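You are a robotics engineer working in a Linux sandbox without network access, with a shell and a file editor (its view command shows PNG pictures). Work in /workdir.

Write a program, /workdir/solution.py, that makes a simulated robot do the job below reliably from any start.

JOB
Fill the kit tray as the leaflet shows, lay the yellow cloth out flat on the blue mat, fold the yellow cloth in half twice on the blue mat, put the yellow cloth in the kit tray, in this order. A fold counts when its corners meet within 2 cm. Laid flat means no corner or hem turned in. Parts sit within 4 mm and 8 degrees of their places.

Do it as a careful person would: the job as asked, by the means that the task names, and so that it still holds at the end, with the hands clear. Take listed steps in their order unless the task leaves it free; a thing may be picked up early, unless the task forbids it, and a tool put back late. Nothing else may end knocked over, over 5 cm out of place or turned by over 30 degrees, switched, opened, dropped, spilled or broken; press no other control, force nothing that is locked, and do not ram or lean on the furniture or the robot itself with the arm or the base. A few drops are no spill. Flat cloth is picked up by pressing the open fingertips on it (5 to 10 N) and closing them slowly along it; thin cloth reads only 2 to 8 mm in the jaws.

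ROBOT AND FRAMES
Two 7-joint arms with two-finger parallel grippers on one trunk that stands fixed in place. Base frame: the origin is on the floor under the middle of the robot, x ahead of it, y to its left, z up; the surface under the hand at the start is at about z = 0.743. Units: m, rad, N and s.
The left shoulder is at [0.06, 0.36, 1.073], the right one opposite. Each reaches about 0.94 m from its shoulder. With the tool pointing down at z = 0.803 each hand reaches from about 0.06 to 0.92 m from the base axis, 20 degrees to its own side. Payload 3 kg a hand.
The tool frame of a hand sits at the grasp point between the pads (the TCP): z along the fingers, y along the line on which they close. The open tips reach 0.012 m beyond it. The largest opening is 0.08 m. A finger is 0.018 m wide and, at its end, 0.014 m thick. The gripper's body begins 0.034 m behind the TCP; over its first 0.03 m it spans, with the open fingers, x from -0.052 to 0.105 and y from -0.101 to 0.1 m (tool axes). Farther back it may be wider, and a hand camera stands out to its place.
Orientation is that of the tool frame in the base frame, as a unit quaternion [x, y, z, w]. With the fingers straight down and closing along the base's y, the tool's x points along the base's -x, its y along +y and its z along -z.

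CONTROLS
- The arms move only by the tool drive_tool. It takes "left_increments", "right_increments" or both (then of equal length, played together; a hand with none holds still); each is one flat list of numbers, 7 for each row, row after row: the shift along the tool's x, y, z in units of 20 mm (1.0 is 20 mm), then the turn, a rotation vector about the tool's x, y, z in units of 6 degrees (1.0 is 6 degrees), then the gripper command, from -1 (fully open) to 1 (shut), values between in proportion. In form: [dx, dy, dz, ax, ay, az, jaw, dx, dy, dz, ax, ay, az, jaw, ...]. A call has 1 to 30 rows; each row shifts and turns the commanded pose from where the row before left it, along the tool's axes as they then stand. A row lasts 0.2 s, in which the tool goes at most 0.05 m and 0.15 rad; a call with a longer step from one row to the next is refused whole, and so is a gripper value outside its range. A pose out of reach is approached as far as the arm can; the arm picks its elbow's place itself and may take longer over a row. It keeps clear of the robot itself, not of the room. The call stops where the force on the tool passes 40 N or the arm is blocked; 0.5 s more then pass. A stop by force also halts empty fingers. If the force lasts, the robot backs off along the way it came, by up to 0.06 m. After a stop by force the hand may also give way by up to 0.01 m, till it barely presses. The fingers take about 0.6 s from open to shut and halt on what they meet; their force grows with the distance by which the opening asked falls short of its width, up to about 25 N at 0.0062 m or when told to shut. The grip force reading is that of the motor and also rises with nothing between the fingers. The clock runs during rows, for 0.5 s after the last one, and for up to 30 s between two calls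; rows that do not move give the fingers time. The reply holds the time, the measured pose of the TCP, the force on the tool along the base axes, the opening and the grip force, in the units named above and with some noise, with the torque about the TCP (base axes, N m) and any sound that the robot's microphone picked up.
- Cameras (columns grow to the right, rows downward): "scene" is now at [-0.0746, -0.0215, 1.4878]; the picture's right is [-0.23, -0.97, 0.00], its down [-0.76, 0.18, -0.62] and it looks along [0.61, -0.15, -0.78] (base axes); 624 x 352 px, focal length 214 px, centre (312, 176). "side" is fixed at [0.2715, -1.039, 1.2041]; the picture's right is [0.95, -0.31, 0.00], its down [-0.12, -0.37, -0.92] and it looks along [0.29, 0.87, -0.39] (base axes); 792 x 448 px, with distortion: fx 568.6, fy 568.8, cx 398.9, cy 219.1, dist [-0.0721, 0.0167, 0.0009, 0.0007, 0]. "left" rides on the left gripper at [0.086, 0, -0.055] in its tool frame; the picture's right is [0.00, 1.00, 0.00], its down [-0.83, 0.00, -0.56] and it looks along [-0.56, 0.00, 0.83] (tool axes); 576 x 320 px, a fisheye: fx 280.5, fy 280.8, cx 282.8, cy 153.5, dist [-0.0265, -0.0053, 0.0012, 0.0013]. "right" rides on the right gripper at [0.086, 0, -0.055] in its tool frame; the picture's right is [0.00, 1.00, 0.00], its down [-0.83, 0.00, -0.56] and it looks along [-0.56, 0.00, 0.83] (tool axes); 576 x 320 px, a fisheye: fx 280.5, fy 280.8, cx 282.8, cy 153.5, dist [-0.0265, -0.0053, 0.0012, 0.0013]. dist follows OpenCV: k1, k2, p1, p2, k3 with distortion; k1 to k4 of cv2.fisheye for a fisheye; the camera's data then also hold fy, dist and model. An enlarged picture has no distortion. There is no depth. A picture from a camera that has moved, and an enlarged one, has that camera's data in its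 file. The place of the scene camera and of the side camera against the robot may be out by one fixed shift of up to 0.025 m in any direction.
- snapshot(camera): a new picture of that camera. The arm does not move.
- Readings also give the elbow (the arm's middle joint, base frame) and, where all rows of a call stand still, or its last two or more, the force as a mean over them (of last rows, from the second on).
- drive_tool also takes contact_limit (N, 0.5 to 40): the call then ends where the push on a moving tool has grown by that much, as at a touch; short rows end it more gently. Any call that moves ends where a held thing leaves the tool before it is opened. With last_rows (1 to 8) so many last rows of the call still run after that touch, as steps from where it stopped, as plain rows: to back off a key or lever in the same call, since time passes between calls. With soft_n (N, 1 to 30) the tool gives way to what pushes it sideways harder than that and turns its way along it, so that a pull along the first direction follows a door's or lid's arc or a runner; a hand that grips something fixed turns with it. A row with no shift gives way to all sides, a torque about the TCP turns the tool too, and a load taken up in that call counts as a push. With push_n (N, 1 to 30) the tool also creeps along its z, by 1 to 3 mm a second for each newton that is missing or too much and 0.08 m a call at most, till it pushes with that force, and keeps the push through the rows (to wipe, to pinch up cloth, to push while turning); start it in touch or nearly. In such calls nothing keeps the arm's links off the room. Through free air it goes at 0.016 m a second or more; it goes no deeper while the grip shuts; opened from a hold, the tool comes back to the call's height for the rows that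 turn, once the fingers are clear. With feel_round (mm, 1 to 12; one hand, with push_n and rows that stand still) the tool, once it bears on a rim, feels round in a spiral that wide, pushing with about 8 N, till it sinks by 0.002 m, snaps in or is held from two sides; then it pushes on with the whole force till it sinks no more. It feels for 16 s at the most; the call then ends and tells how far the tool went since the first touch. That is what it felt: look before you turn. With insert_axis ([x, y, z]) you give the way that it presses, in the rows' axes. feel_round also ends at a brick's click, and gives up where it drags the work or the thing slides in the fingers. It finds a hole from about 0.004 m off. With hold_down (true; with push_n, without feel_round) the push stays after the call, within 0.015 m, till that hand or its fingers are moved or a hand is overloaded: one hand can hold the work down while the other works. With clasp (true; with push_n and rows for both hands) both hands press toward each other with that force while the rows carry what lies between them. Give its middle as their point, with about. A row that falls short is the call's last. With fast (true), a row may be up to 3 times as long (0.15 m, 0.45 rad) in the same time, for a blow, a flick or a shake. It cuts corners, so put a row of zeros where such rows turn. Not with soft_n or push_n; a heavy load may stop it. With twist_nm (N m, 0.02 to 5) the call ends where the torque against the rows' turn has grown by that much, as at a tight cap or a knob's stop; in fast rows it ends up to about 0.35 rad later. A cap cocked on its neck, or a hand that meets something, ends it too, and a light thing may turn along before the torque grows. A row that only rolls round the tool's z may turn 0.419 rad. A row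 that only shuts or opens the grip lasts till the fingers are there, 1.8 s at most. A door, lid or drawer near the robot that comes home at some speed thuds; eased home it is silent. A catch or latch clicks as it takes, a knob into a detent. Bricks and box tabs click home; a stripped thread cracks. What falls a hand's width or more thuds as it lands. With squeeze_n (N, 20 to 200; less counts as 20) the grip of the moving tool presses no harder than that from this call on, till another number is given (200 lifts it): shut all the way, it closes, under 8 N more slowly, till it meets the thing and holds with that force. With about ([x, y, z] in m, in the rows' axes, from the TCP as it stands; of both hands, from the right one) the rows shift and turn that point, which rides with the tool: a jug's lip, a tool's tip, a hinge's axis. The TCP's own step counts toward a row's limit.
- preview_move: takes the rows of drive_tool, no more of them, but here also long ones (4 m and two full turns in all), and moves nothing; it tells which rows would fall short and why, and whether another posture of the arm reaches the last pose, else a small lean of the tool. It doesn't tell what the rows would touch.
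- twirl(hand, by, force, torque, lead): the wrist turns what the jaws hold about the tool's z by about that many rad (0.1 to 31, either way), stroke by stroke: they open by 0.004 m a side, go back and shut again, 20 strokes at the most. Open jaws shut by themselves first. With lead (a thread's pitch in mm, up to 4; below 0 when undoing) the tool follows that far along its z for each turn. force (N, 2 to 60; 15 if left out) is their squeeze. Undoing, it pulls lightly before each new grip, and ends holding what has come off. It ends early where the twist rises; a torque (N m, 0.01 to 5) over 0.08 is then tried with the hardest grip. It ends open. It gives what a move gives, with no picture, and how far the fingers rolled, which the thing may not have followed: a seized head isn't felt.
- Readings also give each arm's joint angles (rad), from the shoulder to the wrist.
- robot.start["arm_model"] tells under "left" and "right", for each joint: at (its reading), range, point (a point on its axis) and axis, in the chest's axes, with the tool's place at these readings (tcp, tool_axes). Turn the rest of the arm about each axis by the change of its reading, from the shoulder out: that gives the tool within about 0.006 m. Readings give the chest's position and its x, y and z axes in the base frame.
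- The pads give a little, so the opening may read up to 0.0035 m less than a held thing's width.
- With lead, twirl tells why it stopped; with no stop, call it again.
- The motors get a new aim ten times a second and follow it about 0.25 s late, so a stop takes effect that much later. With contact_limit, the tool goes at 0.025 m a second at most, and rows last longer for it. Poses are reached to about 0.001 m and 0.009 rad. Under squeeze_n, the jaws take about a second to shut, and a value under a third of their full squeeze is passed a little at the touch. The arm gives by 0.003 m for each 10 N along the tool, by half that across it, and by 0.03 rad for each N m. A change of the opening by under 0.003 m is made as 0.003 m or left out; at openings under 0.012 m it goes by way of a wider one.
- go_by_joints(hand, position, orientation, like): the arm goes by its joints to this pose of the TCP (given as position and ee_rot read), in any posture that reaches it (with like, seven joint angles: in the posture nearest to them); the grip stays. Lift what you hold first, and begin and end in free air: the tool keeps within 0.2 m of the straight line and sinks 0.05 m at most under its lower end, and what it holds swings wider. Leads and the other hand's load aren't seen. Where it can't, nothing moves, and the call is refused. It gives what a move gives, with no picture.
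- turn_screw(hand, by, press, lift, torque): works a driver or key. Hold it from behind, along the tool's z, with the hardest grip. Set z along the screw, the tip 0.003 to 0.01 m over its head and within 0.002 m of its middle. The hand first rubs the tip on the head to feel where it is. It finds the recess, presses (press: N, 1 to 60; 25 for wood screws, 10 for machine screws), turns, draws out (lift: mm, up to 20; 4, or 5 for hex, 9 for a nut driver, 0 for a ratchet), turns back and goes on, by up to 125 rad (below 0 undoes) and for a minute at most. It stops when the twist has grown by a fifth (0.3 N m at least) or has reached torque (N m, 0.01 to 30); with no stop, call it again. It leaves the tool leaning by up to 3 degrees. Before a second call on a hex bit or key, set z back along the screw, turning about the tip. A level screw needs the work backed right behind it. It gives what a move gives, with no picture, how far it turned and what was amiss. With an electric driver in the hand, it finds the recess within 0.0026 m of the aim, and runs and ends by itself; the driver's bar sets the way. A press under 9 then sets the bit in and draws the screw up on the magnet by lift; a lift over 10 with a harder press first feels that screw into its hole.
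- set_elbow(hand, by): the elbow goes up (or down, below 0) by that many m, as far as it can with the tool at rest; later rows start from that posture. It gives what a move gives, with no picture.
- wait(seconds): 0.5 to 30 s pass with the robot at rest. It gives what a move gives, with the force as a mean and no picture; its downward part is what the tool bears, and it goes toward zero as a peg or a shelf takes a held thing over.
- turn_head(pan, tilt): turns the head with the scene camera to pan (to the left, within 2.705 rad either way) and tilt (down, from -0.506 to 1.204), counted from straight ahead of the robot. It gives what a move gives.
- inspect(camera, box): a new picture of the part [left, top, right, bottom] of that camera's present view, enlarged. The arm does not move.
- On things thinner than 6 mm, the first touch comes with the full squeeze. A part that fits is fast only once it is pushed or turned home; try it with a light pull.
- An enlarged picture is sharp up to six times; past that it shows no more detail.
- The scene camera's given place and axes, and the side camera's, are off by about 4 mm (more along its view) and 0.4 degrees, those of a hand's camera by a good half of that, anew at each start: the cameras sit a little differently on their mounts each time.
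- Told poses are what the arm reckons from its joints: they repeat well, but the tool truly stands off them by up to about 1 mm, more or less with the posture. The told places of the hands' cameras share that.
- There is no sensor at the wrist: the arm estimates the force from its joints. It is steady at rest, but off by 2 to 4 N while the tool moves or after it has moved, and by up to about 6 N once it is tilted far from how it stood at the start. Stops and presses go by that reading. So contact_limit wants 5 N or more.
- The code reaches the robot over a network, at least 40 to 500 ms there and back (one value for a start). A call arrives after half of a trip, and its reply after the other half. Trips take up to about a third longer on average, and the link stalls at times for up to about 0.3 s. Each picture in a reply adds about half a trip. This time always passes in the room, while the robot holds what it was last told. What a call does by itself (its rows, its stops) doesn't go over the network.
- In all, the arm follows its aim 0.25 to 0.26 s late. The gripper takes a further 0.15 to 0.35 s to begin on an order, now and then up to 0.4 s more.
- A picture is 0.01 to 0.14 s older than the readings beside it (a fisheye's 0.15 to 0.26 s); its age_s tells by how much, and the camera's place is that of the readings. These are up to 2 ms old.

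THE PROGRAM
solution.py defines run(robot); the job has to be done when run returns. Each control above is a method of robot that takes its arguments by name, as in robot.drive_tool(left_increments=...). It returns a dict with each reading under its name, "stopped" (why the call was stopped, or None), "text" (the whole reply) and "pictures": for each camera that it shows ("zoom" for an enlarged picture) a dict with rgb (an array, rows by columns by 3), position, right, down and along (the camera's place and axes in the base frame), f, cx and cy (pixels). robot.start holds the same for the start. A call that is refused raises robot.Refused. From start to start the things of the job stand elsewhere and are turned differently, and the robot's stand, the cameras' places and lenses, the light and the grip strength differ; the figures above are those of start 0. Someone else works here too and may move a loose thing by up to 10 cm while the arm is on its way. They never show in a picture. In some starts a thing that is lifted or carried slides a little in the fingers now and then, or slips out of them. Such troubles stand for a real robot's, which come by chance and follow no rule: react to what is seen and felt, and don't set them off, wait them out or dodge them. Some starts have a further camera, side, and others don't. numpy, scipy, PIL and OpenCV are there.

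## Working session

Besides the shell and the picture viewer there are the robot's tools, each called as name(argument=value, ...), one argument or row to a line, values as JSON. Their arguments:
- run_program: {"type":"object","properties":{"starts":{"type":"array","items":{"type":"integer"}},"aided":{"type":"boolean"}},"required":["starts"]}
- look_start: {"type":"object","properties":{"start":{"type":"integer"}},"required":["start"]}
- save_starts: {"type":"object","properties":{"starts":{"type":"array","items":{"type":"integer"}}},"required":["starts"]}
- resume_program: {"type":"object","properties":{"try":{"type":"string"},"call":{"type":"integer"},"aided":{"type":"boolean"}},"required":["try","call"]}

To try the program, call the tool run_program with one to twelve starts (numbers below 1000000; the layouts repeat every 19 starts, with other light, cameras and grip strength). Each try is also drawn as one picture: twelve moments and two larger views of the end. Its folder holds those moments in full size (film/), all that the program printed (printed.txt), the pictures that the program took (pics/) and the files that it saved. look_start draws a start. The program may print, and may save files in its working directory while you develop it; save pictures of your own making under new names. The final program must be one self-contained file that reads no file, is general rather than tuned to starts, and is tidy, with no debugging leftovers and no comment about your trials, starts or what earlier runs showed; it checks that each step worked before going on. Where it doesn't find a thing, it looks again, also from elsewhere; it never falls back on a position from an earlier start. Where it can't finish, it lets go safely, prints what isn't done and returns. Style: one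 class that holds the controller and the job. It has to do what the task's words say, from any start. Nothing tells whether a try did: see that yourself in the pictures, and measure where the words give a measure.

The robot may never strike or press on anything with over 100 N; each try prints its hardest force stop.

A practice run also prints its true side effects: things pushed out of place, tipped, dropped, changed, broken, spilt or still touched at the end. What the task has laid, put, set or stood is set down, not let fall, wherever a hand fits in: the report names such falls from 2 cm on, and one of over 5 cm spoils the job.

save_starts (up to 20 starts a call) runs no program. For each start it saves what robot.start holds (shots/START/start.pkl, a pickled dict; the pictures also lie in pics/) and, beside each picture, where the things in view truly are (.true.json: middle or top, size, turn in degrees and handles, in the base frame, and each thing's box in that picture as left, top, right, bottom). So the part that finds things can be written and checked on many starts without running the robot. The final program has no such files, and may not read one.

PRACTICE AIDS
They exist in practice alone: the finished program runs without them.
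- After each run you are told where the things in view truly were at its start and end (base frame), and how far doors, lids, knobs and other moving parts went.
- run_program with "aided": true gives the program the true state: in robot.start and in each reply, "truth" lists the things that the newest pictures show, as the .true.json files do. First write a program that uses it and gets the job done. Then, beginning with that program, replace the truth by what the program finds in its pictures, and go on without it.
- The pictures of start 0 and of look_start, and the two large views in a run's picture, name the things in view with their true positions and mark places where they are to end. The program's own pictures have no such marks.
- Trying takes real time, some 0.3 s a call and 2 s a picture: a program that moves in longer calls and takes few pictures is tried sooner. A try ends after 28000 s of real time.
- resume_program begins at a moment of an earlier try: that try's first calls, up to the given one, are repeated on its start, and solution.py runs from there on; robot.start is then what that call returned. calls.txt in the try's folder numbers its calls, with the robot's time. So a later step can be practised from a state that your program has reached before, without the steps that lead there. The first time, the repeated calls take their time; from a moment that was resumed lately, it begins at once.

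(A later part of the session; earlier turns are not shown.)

```bash
cd /workdir; sed -n 1,330p dev/job.py
```

```text
"""Fills the kit tray, lays the cloth flat, folds it twice and puts it in the tray."""
import cv2
import numpy as np
from scipy.spatial.transform import Rotation

HANDS = ('left', 'right')
SHOULDER = {'left': np.array([0.06, 0.36]), 'right': np.array([0.06, -0.36])}
EASY_YAW = {'left': -65, 'right': 50}
CAMERA_PLACE = np.array([0.086, 0.0, -0.055])
CAMERA_AXIS = np.array([-0.56, 0.0, 0.83])
CLOSE_BOX = (173, 43, 393, 263)
CLOTH_BOX = (110, 0, 456, 250)
ARCH_BOX = (163, 60, 403, 300)
CLOSE = 0.19
STRAIGHT_DOWN = -34
TIPS = 0.012

TABLE, MAT, TRAY_FLOOR, RACK, RIM, POST = 0.740, 0.743, 0.744, 0.762, 0.780, 0.778
FUSES = ('yellow', 'blue', 'red', 'green')
TAPE = 'purple'
PARTS = FUSES + (TAPE,)
MAT_SIDES, TRAY_SIDES = (0.42, 0.40), (0.308, 0.228)
TABLE_EDGE = 0.24
CARRY, CARRY_STEP = 0.797, 0.025
SIDE = 0.30
CLOTH_TOP = MAT + 0.002
TOUCH = 0.7565
SWING = ((0.14, 1), (0.55, 1), (0.96, 1), (0.65, 0.79), (0.38, 0.38), (0.14, 0.12), (0.07, 0.08), (0, 0.06), (0, 0.03), (0, 0))
TRAIL = ((0, 0.42), (0.12, 0.385), (0.24, 0.32), (0.35, 0.23), (0.44, 0.125), (0.51, 0.04), (0.56, 0.018))
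UNROLL = ((3, 0.05), (2, 0.05), (1.6, 0.3), (1.1, 0.6), (0.3, 0.55), (0.3, 0.1))
NIP, BITE, PLEAT, EDGE, LAYER = 0.026, 0.039, 0.046, 0.011, 0.0012
TWO_LAYERS, FOUR_LAYERS = 0.0023, 0.0029
STROKE = ((0.005, 0), (0.02, 0.005), (0.032, 0.002))
DRAPE = ((0.19, 0.165, 0), (0.19, 0.135, 0), (0.135, 0.1, 1), (0.08, 0.048, 1), (0.05, 0.023, 1), (0.018, 0.018, 0.8), (0, 0.008, 0))
OVER_RIM = ((0.19, 0.068, 0), (0.12, 0.068, 0), (0.05, 0.052, 0), (0.01, 0.018, 0), (0, 0.008, 0))
CLOTH_PLACE, FREE = -0.04, 0.108
STRIP_TURN = -38
RELAY = np.array([-0.1, 0.08])
FUSE_RADIUS, FUSE_HEIGHT, FUSE_GRIP = 0.011, 0.050, 0.034
TAPE_RADIUS, TAPE_HEIGHT = 0.028, 0.019
GRIP = {**dict.fromkeys(FUSES, FUSE_GRIP), TAPE: 0.020}

# hue, half range of the hue, least saturation; in pictures balanced on the table top
COLOURS = {'yellow': (45, 15, 0.54), 'red': (3, 16, 0.42), 'green': (128, 36, 0.30),
           'blue': (219, 22, 0.22), 'purple': (280, 28, 0.28)}
TABLE_COLOUR = np.array([1.0, 0.883, 0.68])


class Job:
    """The controller of both arms, the picture analysis and the steps of the job."""

    def __init__(self, robot):
        self.robot = robot
        self.state = dict(robot.start)
        self.aim, self.opening = {}, {}
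        for hand in HANDS:
            self.settle(hand, True)
            self.opening[hand] = self.width(hand) if self.width(hand) > 0.012 else 0.0
        self.gain = {hand: np.ones(3) for hand in HANDS}
        self.camera_shift = {hand: np.zeros(3) for hand in HANDS}
        self.mat = self.tray = self.tray_turn = None
        self.seats, self.parts, self.last_seen, self.mistaken, self.seated = {}, {}, {}, {}, []
        self.balanced, self.calibrated = dict.fromkeys(HANDS, False), dict.fromkeys(HANDS, False)

    # ------------------------------------------------------------------ geometry

    @staticmethod
    def unit(v):
        return v / np.maximum(np.linalg.norm(v, axis=-1, keepdims=True), 1e-9)

    @staticmethod
    def heading(angle):
        return np.array([np.cos(np.radians(angle)), np.sin(np.radians(angle))])

    @staticmethod
    def angle(v):
        return float(np.degrees(np.arctan2(v[1], v[0])))

    @staticmethod
    def nearest(angle, wanted, period=180):
        """The angle, changed by whole periods, that lies nearest to the wanted one."""
        return wanted + (angle - wanted + period / 2) % period - period / 2

    @staticmethod
    def tool(yaw, pitch=0.0, roll=0.0):
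        """Fingers down; the camera faces against yaw, pitch leans the wrist that way, roll lifts the finger at yaw + 90."""
        return Rotation.from_euler('ZYX', [yaw, -pitch, roll], degrees=True) * Rotation.from_quat([0, 1, 0, 0])

    # ------------------------------------------------------------------ controller

    def call(self, name, **arguments):
        reply = getattr(self.robot, name)(**arguments)
        self.state.update(reply)
        return reply

    def position(self, hand):
        return np.array(self.state[hand + '_position'])

    def width(self, hand):
        return self.state[hand + '_gripper_width']

    def settle(self, hand, turned):
        """Takes the measured place as the commanded one, and the measured turn too if it has left the aim."""
        turn = Rotation.from_quat(self.state[hand + '_ee_rot'])
        if not turned and (turn * self.aim[hand][2].inv()).magnitude() < 0.025:
            self.aim[hand] = (self.position(hand), *self.aim[hand][1:])
            return
        yaw, pitch, roll = (turn * self.tool(0).inv()).as_euler('ZYX', degrees=True)
        self.aim[hand] = (self.position(hand), (self.nearest(yaw, EASY_YAW[hand], 360), -pitch, roll), turn)

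    def poses(self, legs, step=0.04, rest=0):
        """For each hand its poses, row by row, on the way through the legs.

        A leg gives each hand a dict with some of at, yaw, pitch, roll and jaws, and may set its step or rows.
        """
        hands = [hand for hand in HANDS if any(hand in leg for leg in legs)]
        now = {h: np.r_[self.aim[h][0], self.aim[h][1], self.opening[h]] for h in hands}
        path = {hand: [] for hand in hands}
        for leg in legs:
            goal, rows = {}, 1
            for hand in hands:
                wish, old = leg.get(hand, {}), now[hand]
                goal[hand] = new = np.r_[wish.get('at', old[:3]), [
                    wish.get(name, value) for name, value in zip(('yaw', 'pitch', 'roll', 'jaws'), old[3:])]]
                rows = max(rows, np.linalg.norm(new[:3] - old[:3]) / leg.get('step', step),
                           np.linalg.norm(new[3:6] - old[3:6]) / 8.0)
            rows = leg.get('rows', int(np.ceil(rows - 1e-6)))
            for hand in hands:
                path[hand] += list(np.linspace(now[hand], goal[hand], rows + 1)[1:])
            now = goal
        return {hand: path[hand] + [now[hand]] * rest for hand in hands}

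    def in_reach(self, *legs):
        """Whether the robot reckons that its arms can drive through the legs."""
        aim, opening = dict(self.aim), dict(self.opening)
        rows = {hand + '_increments': self.increments(hand, poses[:30]) for hand, poses in self.poses(legs).items()}
        self.aim, self.opening = aim, opening
        return 'every row is in reach' in self.robot.preview_move(**rows)['text']

    def move(self, *legs, step=0.04, rest=0, **options):
        """Drives through the legs and tells whether the hands arrived."""
        path = self.poses(legs, step, rest)
        hands = list(path)
        for first in range(0, len(path[hands[0]]), 30):
            rows = {hand + '_increments': self.increments(hand, path[hand][first:first + 30]) for hand in hands}
            reply = self.call('drive_tool', **rows, **options)
            stopped = reply['stopped'] or ''
            off = {hand: np.linalg.norm(self.position(hand) - self.aim[hand][0]) for hand in hands}
            for hand in hands:
                if stopped or off[hand] > 0.0012:
                    self.settle(hand, 'now the measured one' in stopped)
            if stopped or max(off.values()) > 0.012 and 'push_n' not in options:
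                return False
        return True

    def reach(self, hand, **wish):
        """Moves one hand through free air and takes out what it is then still off."""
        self.move({hand: wish})
        for _ in range(2):
            off = np.linalg.norm(self.position(hand) - wish['at'])
            if off > 0.0007 and not self.state['stopped']:
                self.settle(hand, False)
                self.move({hand: wish})
        return np.linalg.norm(self.position(hand) - wish['at']) < 0.003

    def increments(self, hand, poses):
        rows = []
        for pose in poses:
            at, _, turn = self.aim[hand]
            new = self.tool(*pose[3:6])
            rows += [*turn.inv().apply(pose[:3] - at) / 0.02, *(turn.inv() * new).as_rotvec() / np.radians(6),
                     np.clip(1 - pose[6] / 0.04, -1, 1)]
            self.aim[hand], self.opening[hand] = (pose[:3], tuple(pose[3:6]), new), pose[6]
        return [float(value) for value in rows]

    def raised(self, hand, z):
        """A leg's entry that takes the hand straight up to z, if it is lower."""
        at = self.aim[hand][0]
        return dict(at=[at[0], at[1], max(at[2], z)])

    def travel(self, hand, wish):
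        """Takes the hand up and through free air by its joints, which also gives the arm its usual posture."""
        if self.aim[hand][0][2] < 0.89 or self.opening[hand] != wish.get('jaws', self.opening[hand]):
            self.move({hand: dict(self.raised(hand, 0.9), jaws=wish.get('jaws', self.opening[hand]))}, step=0.05)
        way = np.radians(self.angle(np.subtract(wish['at'][:2], SHOULDER[hand])))
        inward = 1 if hand == 'right' else -1
        like = [inward * way, 0, 0, 2.2, 0, 0.8, inward * (way - np.radians(wish['yaw']))]
        try:
            self.call('go_by_joints', hand=hand, position=[float(value) for value in wish['at']],
                      orientation=self.tool(wish['yaw'], wish['pitch']).as_quat().tolist(), like=np.array(like).tolist())
        except self.robot.Refused:
            self.move({hand: wish}, step=0.05, rest=2)
        else:
            self.settle(hand, True)

    def aside(self, hand):
        """A leg's entry for the place where a hand waits, out of the other one's way."""
        if hand == 'left':
            return dict(at=[0.48, 0.44, 1.12], yaw=0, pitch=0, roll=0)
        return dict(at=[0.45, -0.45, 1.08], yaw=0, pitch=0, roll=0)

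    # ------------------------------------------------------------------ pictures

    def picture(self, hand, box=None):
        if box is None:
            picture = dict(self.call('snapshot', camera=hand)['pictures'][hand])
        else:
            picture = dict(self.call('inspect', camera=hand, box=list(box))['pictures']['zoom'])
        picture['position'] = picture['position'] + self.aim[hand][2].apply(self.camera_shift[hand])
        picture['rgb'] = np.float32(picture['rgb'] * self.gain[hand])
        return picture

    def viewpoint(self, point, distance, yaw, pitch):
        """A leg's entry that has the hand's camera look at the point."""
        at = np.asarray(point) - self.tool(yaw, pitch).apply(CAMERA_PLACE + distance * CAMERA_AXIS)
        return dict(at=at, yaw=yaw, pitch=pitch, roll=0)

    def balance(self, hand, picture):
        """Sets the camera's colour gains so that the table top to the left of the mat has its usual colour."""
        table = self.plan(picture, self.grid(self.mat + [-0.08, 0.33], 0.11, 0.005), TABLE).reshape(-1, 3)
        table = table[table.min(axis=1) > 20]
        if len(table) > 1000:
            self.gain[hand] = 150 * TABLE_COLOUR / np.median(table, axis=0)
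            picture['rgb'] = np.float32(picture['rgb'] * self.gain[hand])
            self.balanced[hand] = True

    @staticmethod
    def project(picture, points):
        ray = np.asarray(points, float) - picture['position']
        x, y, z = ray @ picture['right'], ray @ picture['down'], ray @ picture['along']
        if picture.get('model') == 'fisheye':
            radius = np.hypot(x, y) + 1e-9
            angle = np.arctan2(radius, z)
            scale = angle * (1 + sum(k * angle ** (2 * i + 2) for i, k in enumerate(picture['dist']))) / radius
        else:
            scale = 1 / np.maximum(z, 1e-6)
        return np.stack([picture['cx'] + picture['f'] * x * scale,
                         picture['cy'] + picture.get('fy', picture['f']) * y * scale], -1)

    @staticmethod
    def grid(centre, half, cell):
        """The x and y of the cells of a square map."""
        steps = np.arange(-round(half / cell), round(half / cell) + 1) * cell
        return np.stack(np.meshgrid(centre[0] + steps, centre[1] + steps, indexing='ij'), -1)

    def plan(self, picture, grid, z, layer=None):
        """The picture, or a layer made of it, as a map of the level plane at z."""
        pixels = np.float32(self.project(picture, np.dstack([grid, np.full(grid.shape[:2], z)])))
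        return cv2.remap(picture['rgb'] if layer is None else layer, pixels - 0.5, None, cv2.INTER_LINEAR)

    @staticmethod
    def tint(rgb, colour):
        """From 0 to 1 for each pixel: how well it has the colour."""
        hue, saturation, value = cv2.split(cv2.cvtColor(cv2.GaussianBlur(rgb, (0, 0), 0.7), cv2.COLOR_RGB2HSV))
        if colour == 'grey':
            return np.clip((0.30 - saturation) / 0.14, 0, 1) * np.clip((value - 70) / 30, 0, 1)
        middle, spread, least = COLOURS[colour]
        off = np.abs((hue - middle + 180) % 360 - 180)
        return (np.clip(2.5 - 2 * off / spread, 0, 1) * np.clip(0.5 + (saturation - least) / 0.16, 0, 1)
                * np.clip((value - 15) / 20, 0, 1))

    @staticmethod
    def ring_mean(layer, cell, inner, outer):
        """The mean of the map over a ring round each cell."""
        n = int(outer / cell) + 1
        radius = np.hypot(*np.mgrid[-n:n + 1, -n:n + 1])
        kernel = np.clip(outer / cell + 0.5 - radius, 0, 1)
        if inner:
            kernel *= np.clip(radius - inner / cell + 0.5, 0, 1)
        return cv2.filter2D(layer, -1, np.float32(kernel / kernel.sum()))

    @staticmethod
    def peak(score, grid):
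        """The place and the height of the map's highest peak."""
        i, j = np.unravel_index(np.argmax(score), score.shape)
        near = np.s_[max(i - 4, 0):i + 5, max(j - 4, 0):j + 5]
        weight = np.clip(score[near] - (score[i, j] - 0.08), 0, None)
        return np.tensordot(weight, grid[near], 2) / weight.sum(), float(score[i, j])

    # ------------------------------------------------------------------ finding things

    def rectangle(self, picture, colour, z, sides):
        """The middle and the turn of the rectangle of this colour and size (along x, along y), or None."""
        grid = self.grid(picture['position'], 0.7, 0.002)
        mask = np.uint8(self.plan(picture, grid, z, self.tint(picture['rgb'], colour)) > 0.4)
        mask = cv2.morphologyEx(mask, cv2.MORPH_CLOSE, np.ones((3, 3), np.uint8))
        for contour in cv2.findContours(mask, cv2.RETR_EXTERNAL, cv2.CHAIN_APPROX_NONE)[0]:
            if cv2.contourArea(contour) * 0.002 ** 2 > 0.5 * sides[0] * sides[1]:
                middle, size, turn = cv2.minAreaRect(np.float32(grid[contour[:, 0, 1], contour[:, 0, 0]]))
                if np.abs(np.sort(size) - np.sort(sides)).max() < 0.03:
                    return np.array(middle), self.nearest(turn, 0, 90)
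        return None

    def fuse_score(self, picture, colour, grid, floor):
        """How well a fuse of this colour, standing on the floor at each cell, fits the picture."""
        cell = grid[1, 0, 0] - grid[0, 0, 0]
        tint = self.tint(picture['rgb'], colour)
        levels = [self.plan(picture, grid, floor + height, tint) for height in (0.020, 0.028, 0.036)]
        body = np.min([self.ring_mean(level, cell, 0.005, 0.009) for level in levels], axis=0)
        around = self.ring_mean(levels[1], cell, 0.02, 0.026)
        grey = self.plan(picture, grid, floor + FUSE_HEIGHT, self.tint(picture['rgb'], 'grey'))
        top = self.plan(picture, grid, floor + FUSE_HEIGHT, tint)
        tip = self.ring_mean(grey * (1 - top), cell, 0, 0.004) - 0.5 * self.ring_mean(grey, cell, 0.006, 0.009)
        return body * (0.45 * (1 - around) + 0.8 * np.clip(tip, 0, 1))

    def lying_fuse(self, picture, colour, grid, floor, free=True):
        """The middle, the score and the tip's direction of the best fit of a fuse that lies on its side."""
        cell = grid[1, 0, 0] - grid[0, 0, 0]
        vivid = self.tint(picture['rgb'], colour) * np.clip(np.ptp(picture['rgb'], axis=2) / 90, 0, 1.2)
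        vivid, grey = (self.plan(picture, grid, floor + FUSE_RADIUS, layer)
                       for layer in (vivid, self.tint(picture['rgb'], 'grey')))
        offsets = self.grid((0, 0), 0.036, cell)
        scores = []
        for direction in range(0, 360, 10):
            along, across = offsets @ self.heading(direction), np.abs(offsets @ self.heading(direction + 90))

            def mean(layer, start, end, inner, outer):
                kernel = np.float32((along > start) & (along < end) & (across >= inner) & (across < outer))
                return cv2.filter2D(layer, -1, kernel / kernel.sum())

            body = np.minimum(mean(vivid, -0.02, -0.008, 0, 0.01), mean(vivid, -0.002, 0.014, 0, 0.008))
            outside = (mean(vivid, -0.02, 0.01, 0.012, 0.018) + mean(vivid, -0.03, -0.021, 0, 0.011)
                       + mean(vivid, 0.015, 0.026, 0.008, 0.014)) / 3
            ends = (mean(grey, -0.025, -0.02, 0, 0.01) + mean(grey, 0.02, 0.025, 0, 0.004)) / 2
            scores.append((0.6 * (body - outside) + 0.8 * ends * np.minimum(2 * body, 1)) * free)
        direction = int(np.argmax([score.max() for score in scores]))
        return *self.peak(scores[direction], grid), 10 * direction

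    def tape_score(self, picture, grid, floor):
        cell = grid[1, 0, 0] - grid[0, 0, 0]
```

```bash
cd /workdir; sed -n 265,365p dev/cloth.py; cat dev/top.py; cat dev/fx.py; cat dev/d6.py; cat dev/mkr.sh dev/mk.sh dev/ev.sh
```

```text
                for turn, z in zip(np.linspace(direction, min(direction, 105), 4), (0.78, 0.81, 0.85, 0.9))]
        if not self.move(*rise, self.pair(start, apart, top)):
            return False
        taut = not self.move(self.pair(start, widest, top), step=0.003, rest=1, contact_limit=5)
        print('apart', apart, self.apart(), taut)
        return self.holds_cloth(*HANDS) and self.lay(end, self.apart() - 0.012 * taut, length, way=way)

    # ------------------------------------------------------------------ laying the cloth flat

    def fetch(self, outline):
        """Brings the cloth from the tray, or from beside it, to the middle of the mat."""
        spots = np.vstack([outline[::5] + share * (outline.mean(axis=0) - outline[::5]) for share in (0.25, 0.6, 0.9)])
        in_tray = np.abs(spots - self.tray - [CLOTH_PLACE, 0]).max(axis=1) < 0.055
        spots = spots[in_tray | self.clear('right', spots)]
        if not len(spots):
            raise LookupError('the cloth lies where no hand can pinch it')
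        self.use('right')
        if self.pinch({'right': (spots[np.argmax(spots[:, 1])], 0, PLEAT)}):
            self.move({'right': self.raised('right', 1.12)}, step=0.03)
            self.move({'right': dict(at=[*self.mat + [-0.07, -0.05], 1.12])}, step=0.03)

    def far_tip(self, outline):
        """The index of the tip that lies farthest from the left hand, and each point's distance from that hand."""
        held = self.position('left')[:2]
        reach = np.linalg.norm(outline - held, axis=1)
        return self.tip(outline, reach * (outline[:, 1] < held[1])), reach

    def take_corner(self, outline):
        """Hangs the cloth by one tip after the other till its length shows that the left hand has a corner."""
        askew = sum(np.abs(self.bend(outline, span)[1] - np.sqrt(0.5)) for span in (4, 12, 40))
        i = int(np.argmax(np.linalg.norm(outline - outline.mean(axis=0), axis=1) - askew + 9 * self.clear('left', outline)))
        for needed, inset in ((0.31, 0.027), (0.305, 0.027), (0.3, 0.027), (0.29, 0.048), (0.29, 0.027), (0.27, 0.027)):
            if not self.holds_cloth('left'):
                self.use('left')
                if not self.pinch_edge('left', outline, i, inset):
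                    return None
            if not self.trail():
                return None
            outline = self.see_cloth(offset=(self.position('left')[0], 0.06) - self.mat)
            i, reach = self.far_tip(outline)
            print('length', reach[i])
            if reach[i] > needed:
                return outline
            self.release('left')
        return None

    def unfold(self, outline):
        """Stretches the cloth from corner to corner, so that a third corner shows, and spreads it by that one."""
        outline = self.take_corner(outline)
        if outline is None:
            return False
        i, reach = self.far_tip(outline)
        j = max((i + 45) % len(outline), (i - 45) % len(outline), key=lambda j: reach[j])
        if not (self.pinch_edge('right', outline, j, 0.016) and self.spread(
                np.maximum(self.mat + [-0.1, 0.06], [0.42, -1]), min(self.apart() + 0.05, 0.35), 0.26, -1)):
            return False
        self.release('right')
        outline = self.see_cloth(offset=(-0.04, 0.0))
        i, held = self.tip(outline, outline[:, 0]), self.position('left')[:2]
        j = min((i + 20) % len(outline), (i - 20) % len(outline), key=lambda j: np.linalg.norm(outline[j] - held))
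        direction = self.nearest(self.angle(held - outline[j]), 90, 360)
        if np.linalg.norm(held - outline[j]) < 0.14 or not 40 < direction < 180:
            return False
        self.move({'left': dict(yaw=min(direction, 155) - 180)})
        return (self.pinch_edge('right', outline, j, 0.016, min(direction, 155))
                and self.lay_out(min(self.apart() + 0.04, 0.24), 0.02))

    def lay_out(self, widest, aside=0.0):
        """Spreads the cloth on the mat by the hem that the hands hold, and strokes that hem flat."""
        end = self.mat + [np.interp(self.mat[0], [0.46, 0.66], [0.14, 0.08]), aside]
        if not self.spread(end, widest):
            return False
        self.land(HANDS, self.heading(0), 1)
        return True

    def hem_grips(self, outline, side):
        """Grips a little way in from the ends of a side (right, far, left, near), and the way into the cloth."""
        left, right = np.roll(self.corners(outline), -side)[:2]
        inward = self.heading(self.angle(outline[right] - outline[left]) + 90)
        spots = [outline[i % len(outline)] + BITE * inward for i in (right - 12, left + 12)]
        return self.across(*spots, BITE + 0.013), inward

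    def hem_in_reach(self, outline, side):
        grips, inward = self.hem_grips(outline, side)
        return abs(self.angle(inward)) < 67 and all(self.clear(hand, grip[0]) for hand, grip in grips.items())

    def best_hem(self, outline):
        """The side that is most like a whole hem with both its corners, or None."""
        scores = {}
        for side in range(4):
            first, last = np.roll(self.corners(outline), -side)[:2]
            edge = np.roll(outline, -first, axis=0)[:(last - first) % len(outline) + 1] - outline[first]
            length, bow = np.linalg.norm(edge[-1]), np.abs(edge @ self.heading(self.angle(edge[-1]) + 90)).max()
            if 0.22 < length < 0.33 and bow < 0.035:
                scores[side] = min(length, 0.28) - 0.5 * bow + 0.02 * self.hem_in_reach(outline, side) - 0.01 * (side == 1)
        print('hems', {k: round(float(v), 3) for k, v in scores.items()})
        return max(scores, key=scores.get) if scores and self.share(outline) > 0.57 else None

    def spin(self, outline, side):
        """Presses on the middle of the cloth and slides it round on the mat till that side is the near one."""
        turn = -self.angle(self.hem_grips(outline, side)[1])

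    # ------------------------------------------------------------------ the whole job

    def check_kit(self):
        """Makes sure that the parts still sit in their places."""
        self.use('right')
        self.find_tray()
        self.seated = [colour for colour in PARTS if self.is_seated(colour)]
        if len(self.seated) < len(PARTS):
            raise LookupError('not all parts sit in their places any more')

    def retire(self):
        """Sets down what the hands still hold and takes them clear."""
        for hand in HANDS:
            at = self.aim[hand][0]
            if self.holds_cloth(hand):
                self.move({hand: dict(at=[at[0], at[1], min(at[2], 0.775)])}, step=0.005, contact_limit=6)
                self.let_go(hand, 0.08)
        self.part()
        for hand in HANDS:
            self.use(hand)

    def work(self):
        steps = {'fill the tray': self.fill_tray, 'lay out, fold and stow the cloth': self.pack_cloth,
                 'check the tray': self.check_kit}
        try:
            self.use('right')
            self.find_mat()
            for name in list(steps):
                steps[name]()
                del steps[name]
        except (LookupError, self.robot.Refused) as trouble:
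            print(f'Not done: {"; ".join(steps)} ({trouble}).')
        try:
            self.retire()
        except self.robot.Refused as trouble:
            print(f'Not done: take the hands clear ({trouble}).')


def run(robot):
    Job(robot).work()
def _dbg(J,tag):
    k=own(J); hs=[h for h in HANDS if J.opening[h]==0 and J.aim[h][0][2]<1.0]; m=np.mean([J.position(h)[:2] for h in hs or HANDS],0)
    print('DBG',tag,[J.width(h) for h in hs],' | '.join('%d %d z%d'%(*(1000*(q[:2]-m)),1000*(q[2]-.744)) for q in k))
Job.debug=_dbg
_bi=Job.bite
def bite(J,grips,*a):
    r=_bi(J,grips,*a); print('pinch ->',r,[J.width(h) for h in grips]); return r
Job.bite=bite
_isf=Job.is_folded
def is_folded(J,o,n):
    r=_isf(J,o,n); g=gaps(J); wide=g[2]>200; g=g[:2] if n==1 else g[-1:]; print(f'RES f{n}','T' if r else 'F',g,'c',J.ncall)
    k=np.array(truth(J,'yellow cloth')['own_corners']); m=k[:,:2].mean(0); print('CORNERS',n,' | '.join('%d %d z%d'%(*(1000*(q[:2]-m)),1000*(q[2]-.744)) for q in k))
    if max(g)<60 and CLOSEUPS:
        P=J.square(o,STRIP_TURN if n<3 else -90)[0]
        for p in P[[0,1] if n==1 else [0]]: cpic(J,p,f'f{n}')
    return max(g)<=30 and (n>1 or wide)
Job.is_folded=is_folded
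_lf=Job.lay_flat
def lay_flat(J):
    o=_lf(J); t=truth(J,'yellow cloth'); print('RES flat',t['lies_open'],min(spread(t)[:4]),min(spread(t)[4:]),'t',int(J.state['time']),'c',J.ncall); return o
Job.lay_flat=lay_flat
CLOSEUPS=True
def cpic(J,p,tag,yaw=0):
    pic=J.close_look('right',[*p,0.748],yaw,J.steepest('right',p,0.64,0.8),jaws=0.08); t=truth(J,'yellow cloth'); J.nc=getattr(J,'nc',0)+1
    pickle.dump(dict(truth=t,tag=tag,p=p,view=J.nv,pic={**pic,'rgb':np.uint8(np.clip(pic['rgb'],0,255))}),open(f'c{J.nc:02d}.pkl','wb'))

def hf(J,tag,f):
    k=own(J); hs=[h for h in HANDS if J.aim[h][0][2]<1.0]; m=np.mean([J.position(h)[:2] for h in hs],0); a=(k[:,:2]-m)@f; b=(k[:,:2]-m)@J.heading(J.angle(f)+90); D=np.linalg.norm(k[:,None,:2]-k[None,:,:2],axis=2).max()
    o=getattr(J,'order',[0,1,2,3]); print('DBG',tag,'fwd',np.round(1000*a[o]),'side',np.round(1000*b[o]),'z',np.round(1000*(k[o,2]-.744)),'gap',round(1000*D),[J.width(h) for h in hs])
_dr=Job.drape
def drape(J,hands,end,forward,*a):
    J.fw=forward; return _dr(J,hands,end,forward,*a)
Job.drape=drape
_ff=Job.first_fold
def first_fold(J,o):
    k=own(J); J.top=list(np.argsort(k[:,0])[:2]); J.fw=None; return _ff(J,o)
Job.first_fold=first_fold
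_sf=Job.second_fold
def second_fold(J,o):
    k=own(J); f=J.heading(STRIP_TURN); J.fw=f; top=getattr(J,'top',[0,1]); low=[i for i in range(4) if i not in top]
    t=sorted(top,key=lambda i:-k[i,:2]@f); l=sorted(low,key=lambda i:-k[i,:2]@f); J.order=[t[0],l[0],l[1],t[1]]
    m=k[:,:2].mean(0); print('DBG strip fwd',np.round(1000*(k[J.order,:2]-m)@f),'side',np.round(1000*(k[J.order,:2]-m)@J.heading(STRIP_TURN+90)),'z',np.round(1000*(k[J.order,2]-.744)))
    _sf(J,o); hf(J,'landed',J.fw)
Job.second_fold=second_fold
def debug(J,tag):
    if tag=='arch': return
    if tag!='in': hf(J,tag,J.fw if J.fw is not None else J.heading(0))
    if tag in('in','shut') or tag=='down' and J.width('right')>0.0026: prof(J,f"{tag} {J.width('right')}",['right'],(183,90,383,290))
Job.debug=debug
trace('spin','unfold','turn_over','smooth','unroll','first_fold','second_fold','stow','fetch')
_pe=Job.pinch_edge
def pinch_edge(J,hand,o,i,inset,yaw=None):
    if hand=='left':
        k=np.array(truth(J,'yellow cloth')['own_corners'])[:,:2]; best=None
        for q in k:
            d=np.linalg.norm(o-q,axis=1); j=int(np.argmin(d)); sc=J.bend(o)[1][j]-40*d[j]
            if d[j]<0.014 and J.clear('left',o[j]) and sc>0.1 and (best is None or sc>best[0]): best=(sc,j)
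        if best: i=best[1]; inset=0.027
    return _pe(J,hand,o,i,inset,yaw)
Job.pinch_edge=pinch_edge
def dev(J):
    clear_parts(J); J.t0=J.state['time']; print('RES start t',int(J.t0),'c',J.ncall)
    _fl=J.flatness
    def fl(o):
        if J.state['time']>J.t0+CAP-120 and J.share(o)<0.8 or J.state['time']>J.t0+CAP+60: raise LookupError('time')
        r=_fl(o)
        return 0.95 if J.state['time']>J.t0+CAP-60 and J.share(o)>0.89 and J.on_mat(o) and J.square(o)[1].max()<0.016 else r
    J.flatness=fl
    try:
        while True: print('RES done' if J.fold_and_stow(J.lay_flat()) else 'RES redo')
    except LookupError as e: print('Not done',e)
CAP=450
cd /workdir/dev; cat job.py cloth.py top.py hook.py chook.py fx.py $1.py > /workdir/solution.py; echo "ST=$(grep -h STATE /workdir/runs/$2/log.txt | sed 's/.*STATE//')" >> /workdir/solution.py; python3 -m py_compile /workdir/solution.py
cd /workdir/dev; cat job.py cloth.py top.py hook.py chook.py fx.py $1.py > /workdir/solution.py; python3 -m py_compile /workdir/solution.py
cd /workdir; for d in $(ls -d runs/$1_start* | sort -t t -k3 -n); do echo "${d##*start}: $(grep -E 'Not done|length|SHORT|pinch ->|left the|passed its|blocked|Error|apart|^ *RES|^end|^ *(spin|unroll|smooth|fetch|turn_over|unfold) arr' $d/log.txt | sed -E 's/.*length (0\.[0-9]{3}).*/L\1/; s/.*apart 0\.([0-9]{1,3})[0-9]* 0\.([0-9]{1,3})[0-9]* (.).*/A\1-\2\3/; s/.*pinch -> T.*/p/; s/.*pinch -> F[a-z]* (.*)/pF\1/; s/.*SHORT.*/SHORT/; s/.*left the tool.*/LOST/; s/.*passed its.*/FORCE/; s/.*blocked.*/BLOCK/; s/^ *RES//; s/^ *(spin|unroll|fetch|smooth|turn_over|unfold|fold) arr[^)]*\) ?(-?[0-9]?).*/\1\2/' | tr '\n' ' ')"; done
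```

```bash
cd /workdir; sed -n 330,660p dev/job.py
```

```text
        cell = grid[1, 0, 0] - grid[0, 0, 0]
        top = self.plan(picture, grid, floor + TAPE_HEIGHT, self.tint(picture['rgb'], TAPE))
        return (self.ring_mean(top, cell, 0.021, TAPE_RADIUS) - self.ring_mean(top, cell, 0.013, 0.020)
                - 0.3 * self.ring_mean(top, cell, TAPE_RADIUS, 0.034))

    def part_score(self, picture, colour, grid, floor):
        if colour == TAPE:
            return self.tape_score(picture, grid, floor)
        return self.fuse_score(picture, colour, grid, floor)

    def seat_score(self, picture, colour, grid):
        """How well the ring of this colour, or for the tape the post, fits the picture at each cell."""
        cell = grid[1, 0, 0] - grid[0, 0, 0]
        bright = picture['rgb'].max(axis=2) / 130
        if colour == TAPE:
            top = self.plan(picture, grid, POST, self.tint(picture['rgb'], 'grey') * bright)
            return self.ring_mean(top, cell, 0.009, 0.013) - self.ring_mean(top, cell, 0.013, 0.017)
        ring = self.plan(picture, grid, RACK, self.tint(picture['rgb'], colour) * bright)
        return (self.ring_mean(ring, cell, 0.012, 0.0165) - 0.5 * self.ring_mean(ring, cell, 0.008, 0.012)
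                - 0.5 * self.ring_mean(ring, cell, 0.0165, 0.021))

    @staticmethod
    def steepest(hand, spot, near, far):
        """The pitch that has the camera look down on the spot as steeply as the arm's reach allows."""
        return float(np.interp(np.linalg.norm(spot[:2] - SHOULDER[hand]), [near, far], [-30, -4]))

    def overview(self, hand, spot, box=None, distance=0.47):
        """A picture from high above the spot."""
        view = self.viewpoint([*spot, TABLE], distance, 0, self.steepest(hand, spot, 1.07 - distance, 0.82))
        self.travel(hand, dict(view, jaws=0.08))
        self.move({hand: view})
        picture = self.picture(hand, box)
        if self.mat is not None and not self.balanced[hand]:
            self.balance(hand, picture)
        return picture

    def close_look(self, hand, point, yaw, pitch, **jaws):
        """An enlarged picture of the point from near by."""
        view = dict(self.viewpoint(point, CLOSE, yaw, pitch), **jaws)
        legs = [{hand: self.raised(hand, 0.85)}]
        if abs(yaw - self.aim[hand][1][0]) > 45 and min(pitch, self.aim[hand][1][1]) < -10:
            legs += [{hand: dict(pitch=0)}, {hand: dict(view, pitch=0)}]
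        self.move(*legs, {hand: view}, rest=2)
        return self.picture(hand, CLOSE_BOX)

    def find_rectangle(self, colour, z, sides, spots):
        """Looks from above one spot after the other till the whole rectangle is seen."""
        for spot in spots:
            for _ in range(2):
                picture = self.overview('right', spot)
                found = self.rectangle(picture, colour, z, sides)
                if found is not None and np.linalg.norm(found[0] - spot) < 0.12:
                    return found
                grid = self.grid(spot, 0.45, 0.005)
                share = self.ring_mean(self.plan(picture, grid, z, self.tint(picture['rgb'], colour)), 0.005, 0, 0.15)
                middle, score = self.peak(share, grid)
                if score < 0.4:
                    break
                spot = middle if found is None else found[0]
        raise LookupError(f'nothing {colour} of {sides[0]} by {sides[1]} m is to be seen')

    def find_mat(self):
        """Finds the mat, and once more in balanced colours."""
        self.mat, _ = self.find_rectangle('blue', MAT, MAT_SIDES, np.array([(0.58, -0.07), (0.45, -0.2), (0.65, 0.05)]))
        self.mat, _ = self.find_rectangle('blue', MAT, MAT_SIDES, self.mat + [(0, 0), (-0.05, 0.05)])

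    def find_tray(self):
        first = self.mat + [0, -0.35] if self.tray is None else self.tray
        spots = np.array([first, (0.55, -0.4), (0.45, -0.55), (0.6, -0.25)])
        tray, turn = self.find_rectangle('red', RIM, TRAY_SIDES, spots)
        if self.seats and (np.linalg.norm(tray - self.tray) > 0.006 or abs(turn - self.tray_turn) > 2):
            axes = np.stack([self.heading(turn - self.tray_turn), self.heading(turn - self.tray_turn + 90)])
            self.seats = {colour: tray + (seat - self.tray) @ axes for colour, seat in self.seats.items()}
        self.tray, self.tray_turn = tray, turn

    def calibrate(self, hand, point, score, yaw):
        """Corrects the camera's place by what it sees of one thing from two opposite sides."""
        seen = []
        for side in (yaw - 180, yaw):
            picture = self.close_look(hand, point, side, STRAIGHT_DOWN)
            grid = self.grid(point, 0.02, 0.0005)
            seen.append(self.peak(score(picture, grid), grid))
        error = (seen[1][0] - seen[0][0]) / 2
        if min(seen[0][1], seen[1][1]) > 0.3 and np.linalg.norm(error) < 0.008 and abs(self.aim[hand][1][0] - yaw) < 5:
            self.camera_shift[hand] = self.camera_shift[hand] - self.aim[hand][2].inv().apply([*error, 0])
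            self.calibrated[hand] = True

    def find_seats(self):
        """Finds the tray, and in it the four rings and the post."""
        for _ in range(3):
            self.find_tray()
            picture = self.picture('right', (143, 33, 423, 313))
            grid = self.grid(self.tray, 0.17, 0.001)
            found = {c: self.peak(self.seat_score(picture, c, grid), grid) for c in PARTS}
            self.seats.update({c: spot for c, (spot, score) in found.items() if score > 0.3})
            if len(self.seats) == len(PARTS):
                break
        else:
            raise LookupError('the rings and the post of the tray are not to be seen')
        if not self.calibrated['right']:
            self.calibrate('right', [*self.seats['yellow'], RACK],
                           lambda picture, grid: self.seat_score(picture, 'yellow', grid), 90)

    def find_parts(self, hand, spot, wanted):
        """Notes the loose parts, and the cloth, that are seen from above the spot."""
        picture = self.overview(hand, spot, (123, 0, 443, 300))
        grid = self.grid(spot, 0.3, 0.001)
        coarse = grid[::5, ::5]
        self.cloth_cells = coarse[self.plan(picture, coarse, 0.76, self.tint(picture['rgb'], 'yellow')) > 0.5]
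        for colour in PARTS[len(self.seated):]:
            free = grid[..., 0] > self.mat[0] - TABLE_EDGE
            for place in [*self.seats.values(), *self.mistaken.get(colour, [])]:
                free &= np.linalg.norm(grid - place, axis=-1) > 0.02
            place, score = self.peak(self.part_score(picture, colour, grid, TABLE + 0.001) * free, grid)
            if score < 0.55 and colour == wanted != TAPE:
                middle, fit, _ = self.lying_fuse(picture, colour, grid[::2, ::2], TABLE, free[::2, ::2])
                if fit > score:
                    place, score = middle, fit
            if score > (0.35 if colour == wanted else 0.55):
                self.parts[colour] = place

    def floor(self, spot):
        """The height of what a thing at this spot stands on."""
        if np.all(np.abs(spot - self.tray) < np.array(TRAY_SIDES) / 2):
            return TRAY_FLOOR
        return MAT if np.all(np.abs(spot - self.mat) < np.array(MAT_SIDES) / 2) else TABLE

    # ------------------------------------------------------------------ the kit

    def use(self, hand):
        """Takes the other hand out of the way."""
        other = HANDS[hand == 'left']
        if np.linalg.norm(self.aim[other][0] - self.aside(other)['at']) > 0.02:
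            self.travel(other, self.aside(other))

    def fill_tray(self):
        self.find_seats()
        for colour in PARTS:
            if not any(self.advance(colour) for _ in range(16)):
                raise LookupError(f'the {colour} part could not be put in its place')
            self.seated.append(colour)

    def advance(self, colour):
        """Takes the part one step toward its seat, and tells whether it now sits there."""
        if not self.search(colour):
            self.mistaken.clear()
            return False
        hand = 'right' if np.linalg.norm(self.parts[colour] - SHOULDER['right']) < 0.74 else 'left'
        self.use(hand)
        spot, direction = self.locate(hand, colour)
        if spot is None:
            return False
        if direction is not None:
            neighbours = [other for other, place in self.parts.items() if np.linalg.norm(place - spot) < 0.045]
            if neighbours:
                self.parts[colour] = spot
                self.put_aside(hand, neighbours[0])
            elif hand == 'right' and np.linalg.norm(spot - self.mat - RELAY) < 0.08 and 55 < direction < 125:
                self.stand_up(colour, spot, direction)
            else:
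                self.lay_ready(hand, colour, spot, direction)
        elif self.pick(hand, colour, spot):
            if hand == 'right':
                return self.insert(colour) and self.is_seated(colour)
            self.set_down(hand, colour, GRIP[colour])
        return False

    def put_aside(self, hand, colour):
        """Takes a part that stands in the way to the mat."""
        spot, direction = self.locate(hand, colour)
        if spot is not None and direction is None and self.pick(hand, colour, spot):
            self.set_down(hand, colour, GRIP[colour])

    def search(self, colour):
        """Looks for a part where it was last, then over the whole table."""
        spots = [self.mat + offset for offset in ((-0.08, 0.36), (0, 0), (0, -0.35), (0.1, 0.45), (-0.18, 0.2))]
        if colour in self.last_seen:
            spots.insert(0, self.last_seen[colour])
        for spot in spots:
            if colour not in self.parts:
                spot = np.clip(spot, [0.35, -0.55], [0.7, self.mat[1] + 0.5])
                hand = 'left' if spot[1] > self.mat[1] + 0.15 else 'right'
                self.use(hand)
                self.find_parts(hand, spot, colour)
        return colour in self.parts

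    def free_yaw(self, hand, colour):
        """The turn of the hand that keeps the open fingers farthest from the part's neighbours."""
        spot = self.parts[colour]
        others = [place for c, place in self.parts.items() if c not in (colour, TAPE)]
        cloth = self.cloth_cells[np.linalg.norm(self.cloth_cells - spot, axis=1) > 0.018]
        best = self.angle(spot - SHOULDER[hand]) + (0 if hand == 'left' else 20)

        def room(yaw):
            fingers = spot + np.outer([-0.045, -0.03, 0.03, 0.045], self.heading(yaw + 90))
            gaps = [np.linalg.norm(fingers - place, axis=1).min() - FUSE_RADIUS for place in others]
            if len(cloth):
                gaps.append(np.linalg.norm(fingers[:, None] - cloth, axis=2).min() + 0.005)
            if self.floor(spot) == TRAY_FLOOR:
                gaps.append((np.array(TRAY_SIDES) / 2 - np.abs(fingers - self.tray)).min())
            return min(gaps + [0.035]) - 1e-5 * abs(yaw - best)

        return max(best + np.arange(-90, 90, 10), key=room)

    def locate(self, hand, colour):
        """Looks at the part from just above: its place or None, and for a fallen fuse its tip's direction."""
        yaw = self.free_yaw(hand, colour)
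        spot = self.last_seen[colour] = self.parts.pop(colour)
        for _ in range(3):
            floor = self.floor(spot)
            height = TAPE_HEIGHT if colour == TAPE else FUSE_HEIGHT
            picture = self.close_look(hand, [*spot, floor + height], yaw, 0, jaws=0.08)
            grid = self.grid(spot, 0.06, 0.0005)
            seen, score = self.peak(self.part_score(picture, colour, grid, floor), grid)
            if score < 0.85 and colour != TAPE:
                picture = self.close_look(hand, [*spot, floor + 0.03], yaw, self.steepest(hand, spot, 0.64, 0.8))
                middle, fit, direction = self.lying_fuse(picture, colour, self.grid(spot, 0.06, 0.001), floor)
                seen, score = self.peak(self.part_score(picture, colour, grid, floor), grid)
                if fit > max(score, 0.5):
                    return middle, direction
            if score < 0.45:
                break
            if np.linalg.norm(seen - spot) < 0.015:
                return seen, None
            spot = seen
        self.mistaken.setdefault(colour, []).append(spot)
        return None, None

    def holds(self, hand, colour):
        """Whether the part is in the jaws; if not, the place is noted for the search."""
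        diameter = 2 * (TAPE_RADIUS if colour == TAPE else FUSE_RADIUS)
        if self.opening[hand] == 0 and diameter - 0.006 < self.width(hand) < diameter + 0.004:
            return True
        self.last_seen[colour] = self.position(hand)[:2]
        self.mistaken.clear()
        return False

    def let_go(self, hand, jaws):
        self.move({hand: dict(jaws=jaws)}, rest=1)
        self.move({hand: self.raised(hand, 0.86)}, step=0.02)

    def take(self, hand, colour, at, **pose):
        """Comes down on a part, grips it and lifts it."""
        jaws = 0.08 if colour == TAPE else 0.044
        if (self.reach(hand, at=np.add(at, [0, 0, 0.042]), jaws=jaws, **pose)
                and self.move({hand: dict(at=at)}, step=0.005, contact_limit=9)):
            self.move({hand: dict(jaws=0.0)}, rest=2)
        if self.holds(hand, colour):
            self.move({hand: self.raised(hand, at[2] + CARRY - TABLE)}, step=0.02)
        if self.holds(hand, colour):
            return True
        self.let_go(hand, jaws)
        return False

    def pick(self, hand, colour, spot):
        return self.take(hand, colour, [*spot, self.floor(spot) + GRIP[colour]], pitch=0)

    def set_down(self, hand, colour, grip, **pose):
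        """Puts the held part on the mat, where both hands can take it."""
        spots = [self.mat + RELAY + offset for offset in ((0, 0), (0, -0.07), (0.06, -0.03))]
        spot = max(spots, key=lambda s: min([0.09] + [np.linalg.norm(s - p) for p in self.parts.values()]))
        self.move({hand: dict(at=[*spot, CARRY + grip], **pose)}, step=CARRY_STEP)
        if self.holds(hand, colour):
            self.move({hand: dict(at=[*spot, MAT + grip + 0.02])})
            self.move({hand: dict(at=[*spot, MAT + grip - 0.003])}, step=0.003, contact_limit=6)
            self.parts[colour] = spot
        self.let_go(hand, 0.08 if colour == TAPE else 0.044)

    def lay_ready(self, hand, colour, middle, direction):
        """Lays a fallen fuse on the mat with its tip to the left, ready to be stood up."""
        turn = self.nearest(90 - direction, 0, 360)
        yaw = self.nearest(direction, EASY_YAW[hand] - turn / 2)
        if self.take(hand, colour, [*middle, self.floor(middle) + 0.015], yaw=yaw, pitch=0):
            self.set_down(hand, colour, 0.015, yaw=yaw + turn)

    def stand_up(self, colour, middle, direction):
        """Grips a fallen fuse with the hand leaning over its tip, and leans the hand the other way."""
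        if self.take('right', colour, [*middle + 0.009 * self.heading(direction), MAT + 0.017], yaw=direction, pitch=-42):
            self.set_down('right', colour, 0.037, pitch=35)

    def insert(self, colour):
        """Carries the held part to the rack and puts it in its ring or over the post."""
        hand, tape, grip = 'right', colour == TAPE, GRIP[colour]
        self.move({hand: dict(at=[*self.mat + [0, -0.1], CARRY + grip], yaw=90)}, step=CARRY_STEP)
        for _ in range(3):
            if not self.holds(hand, colour):
                return False
            seat = self.seats[colour]
            picture = self.close_look(hand, [*seat + [0, 0.02], POST if tape else RACK], 90, STRAIGHT_DOWN)
            if not self.holds(hand, colour):
                return False
            grid = self.grid(seat, 0.015, 0.0005)
            seat, score = self.peak(self.seat_score(picture, colour, grid), grid)
            if score < 0.3:
                self.set_down(hand, colour, grip)
                self.find_seats()
                return False
            self.seats[colour] = seat
            self.move({hand: dict(at=[*seat, RACK + grip + 0.04], pitch=0)})
            if not self.holds(hand, colour):
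                return False
            if self.lower_tape(seat) if tape else self.lower_fuse(seat):
                self.let_go(hand, 0.066 if tape else 0.032)
                self.last_seen[colour] = seat
                return True
            self.move({hand: self.raised(hand, 0.84)}, step=0.02)
        self.set_down(hand, colour, grip)
        return False

    def lower_fuse(self, seat):
        hand, home = 'right', TRAY_FLOOR + FUSE_GRIP
        self.reach(hand, at=[*seat, home + 0.035])
        self.move({hand: dict(at=[*seat, home - 0.002])}, step=0.003, contact_limit=6)
        if self.position(hand)[2] > home + 0.011:
            self.move({hand: {}, 'rows': 10}, push_n=9, feel_round=5)
        return self.position(hand)[2] < home + 0.012

    def lower_tape(self, seat):
        hand, lowest = 'right', RIM + TIPS + 0.0015
        self.reach(hand, at=[*seat, lowest + 0.02])
        self.move({hand: dict(at=[*seat, lowest])}, step=0.003, contact_limit=6)
        return self.position(hand)[2] < lowest + 0.002

    def is_seated(self, colour):
        floor, height = (RACK, TAPE_HEIGHT) if colour == TAPE else (TRAY_FLOOR, FUSE_HEIGHT)
        seat = self.seats[colour]
        picture = self.close_look('right', [*seat, floor + height], 0, 0, jaws=0.08)
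        grid = self.grid(seat, 0.03, 0.0005)
        spot, score = self.peak(self.part_score(picture, colour, grid, floor), grid)
        return score > 0.35 and np.linalg.norm(spot - seat) < 0.009
```

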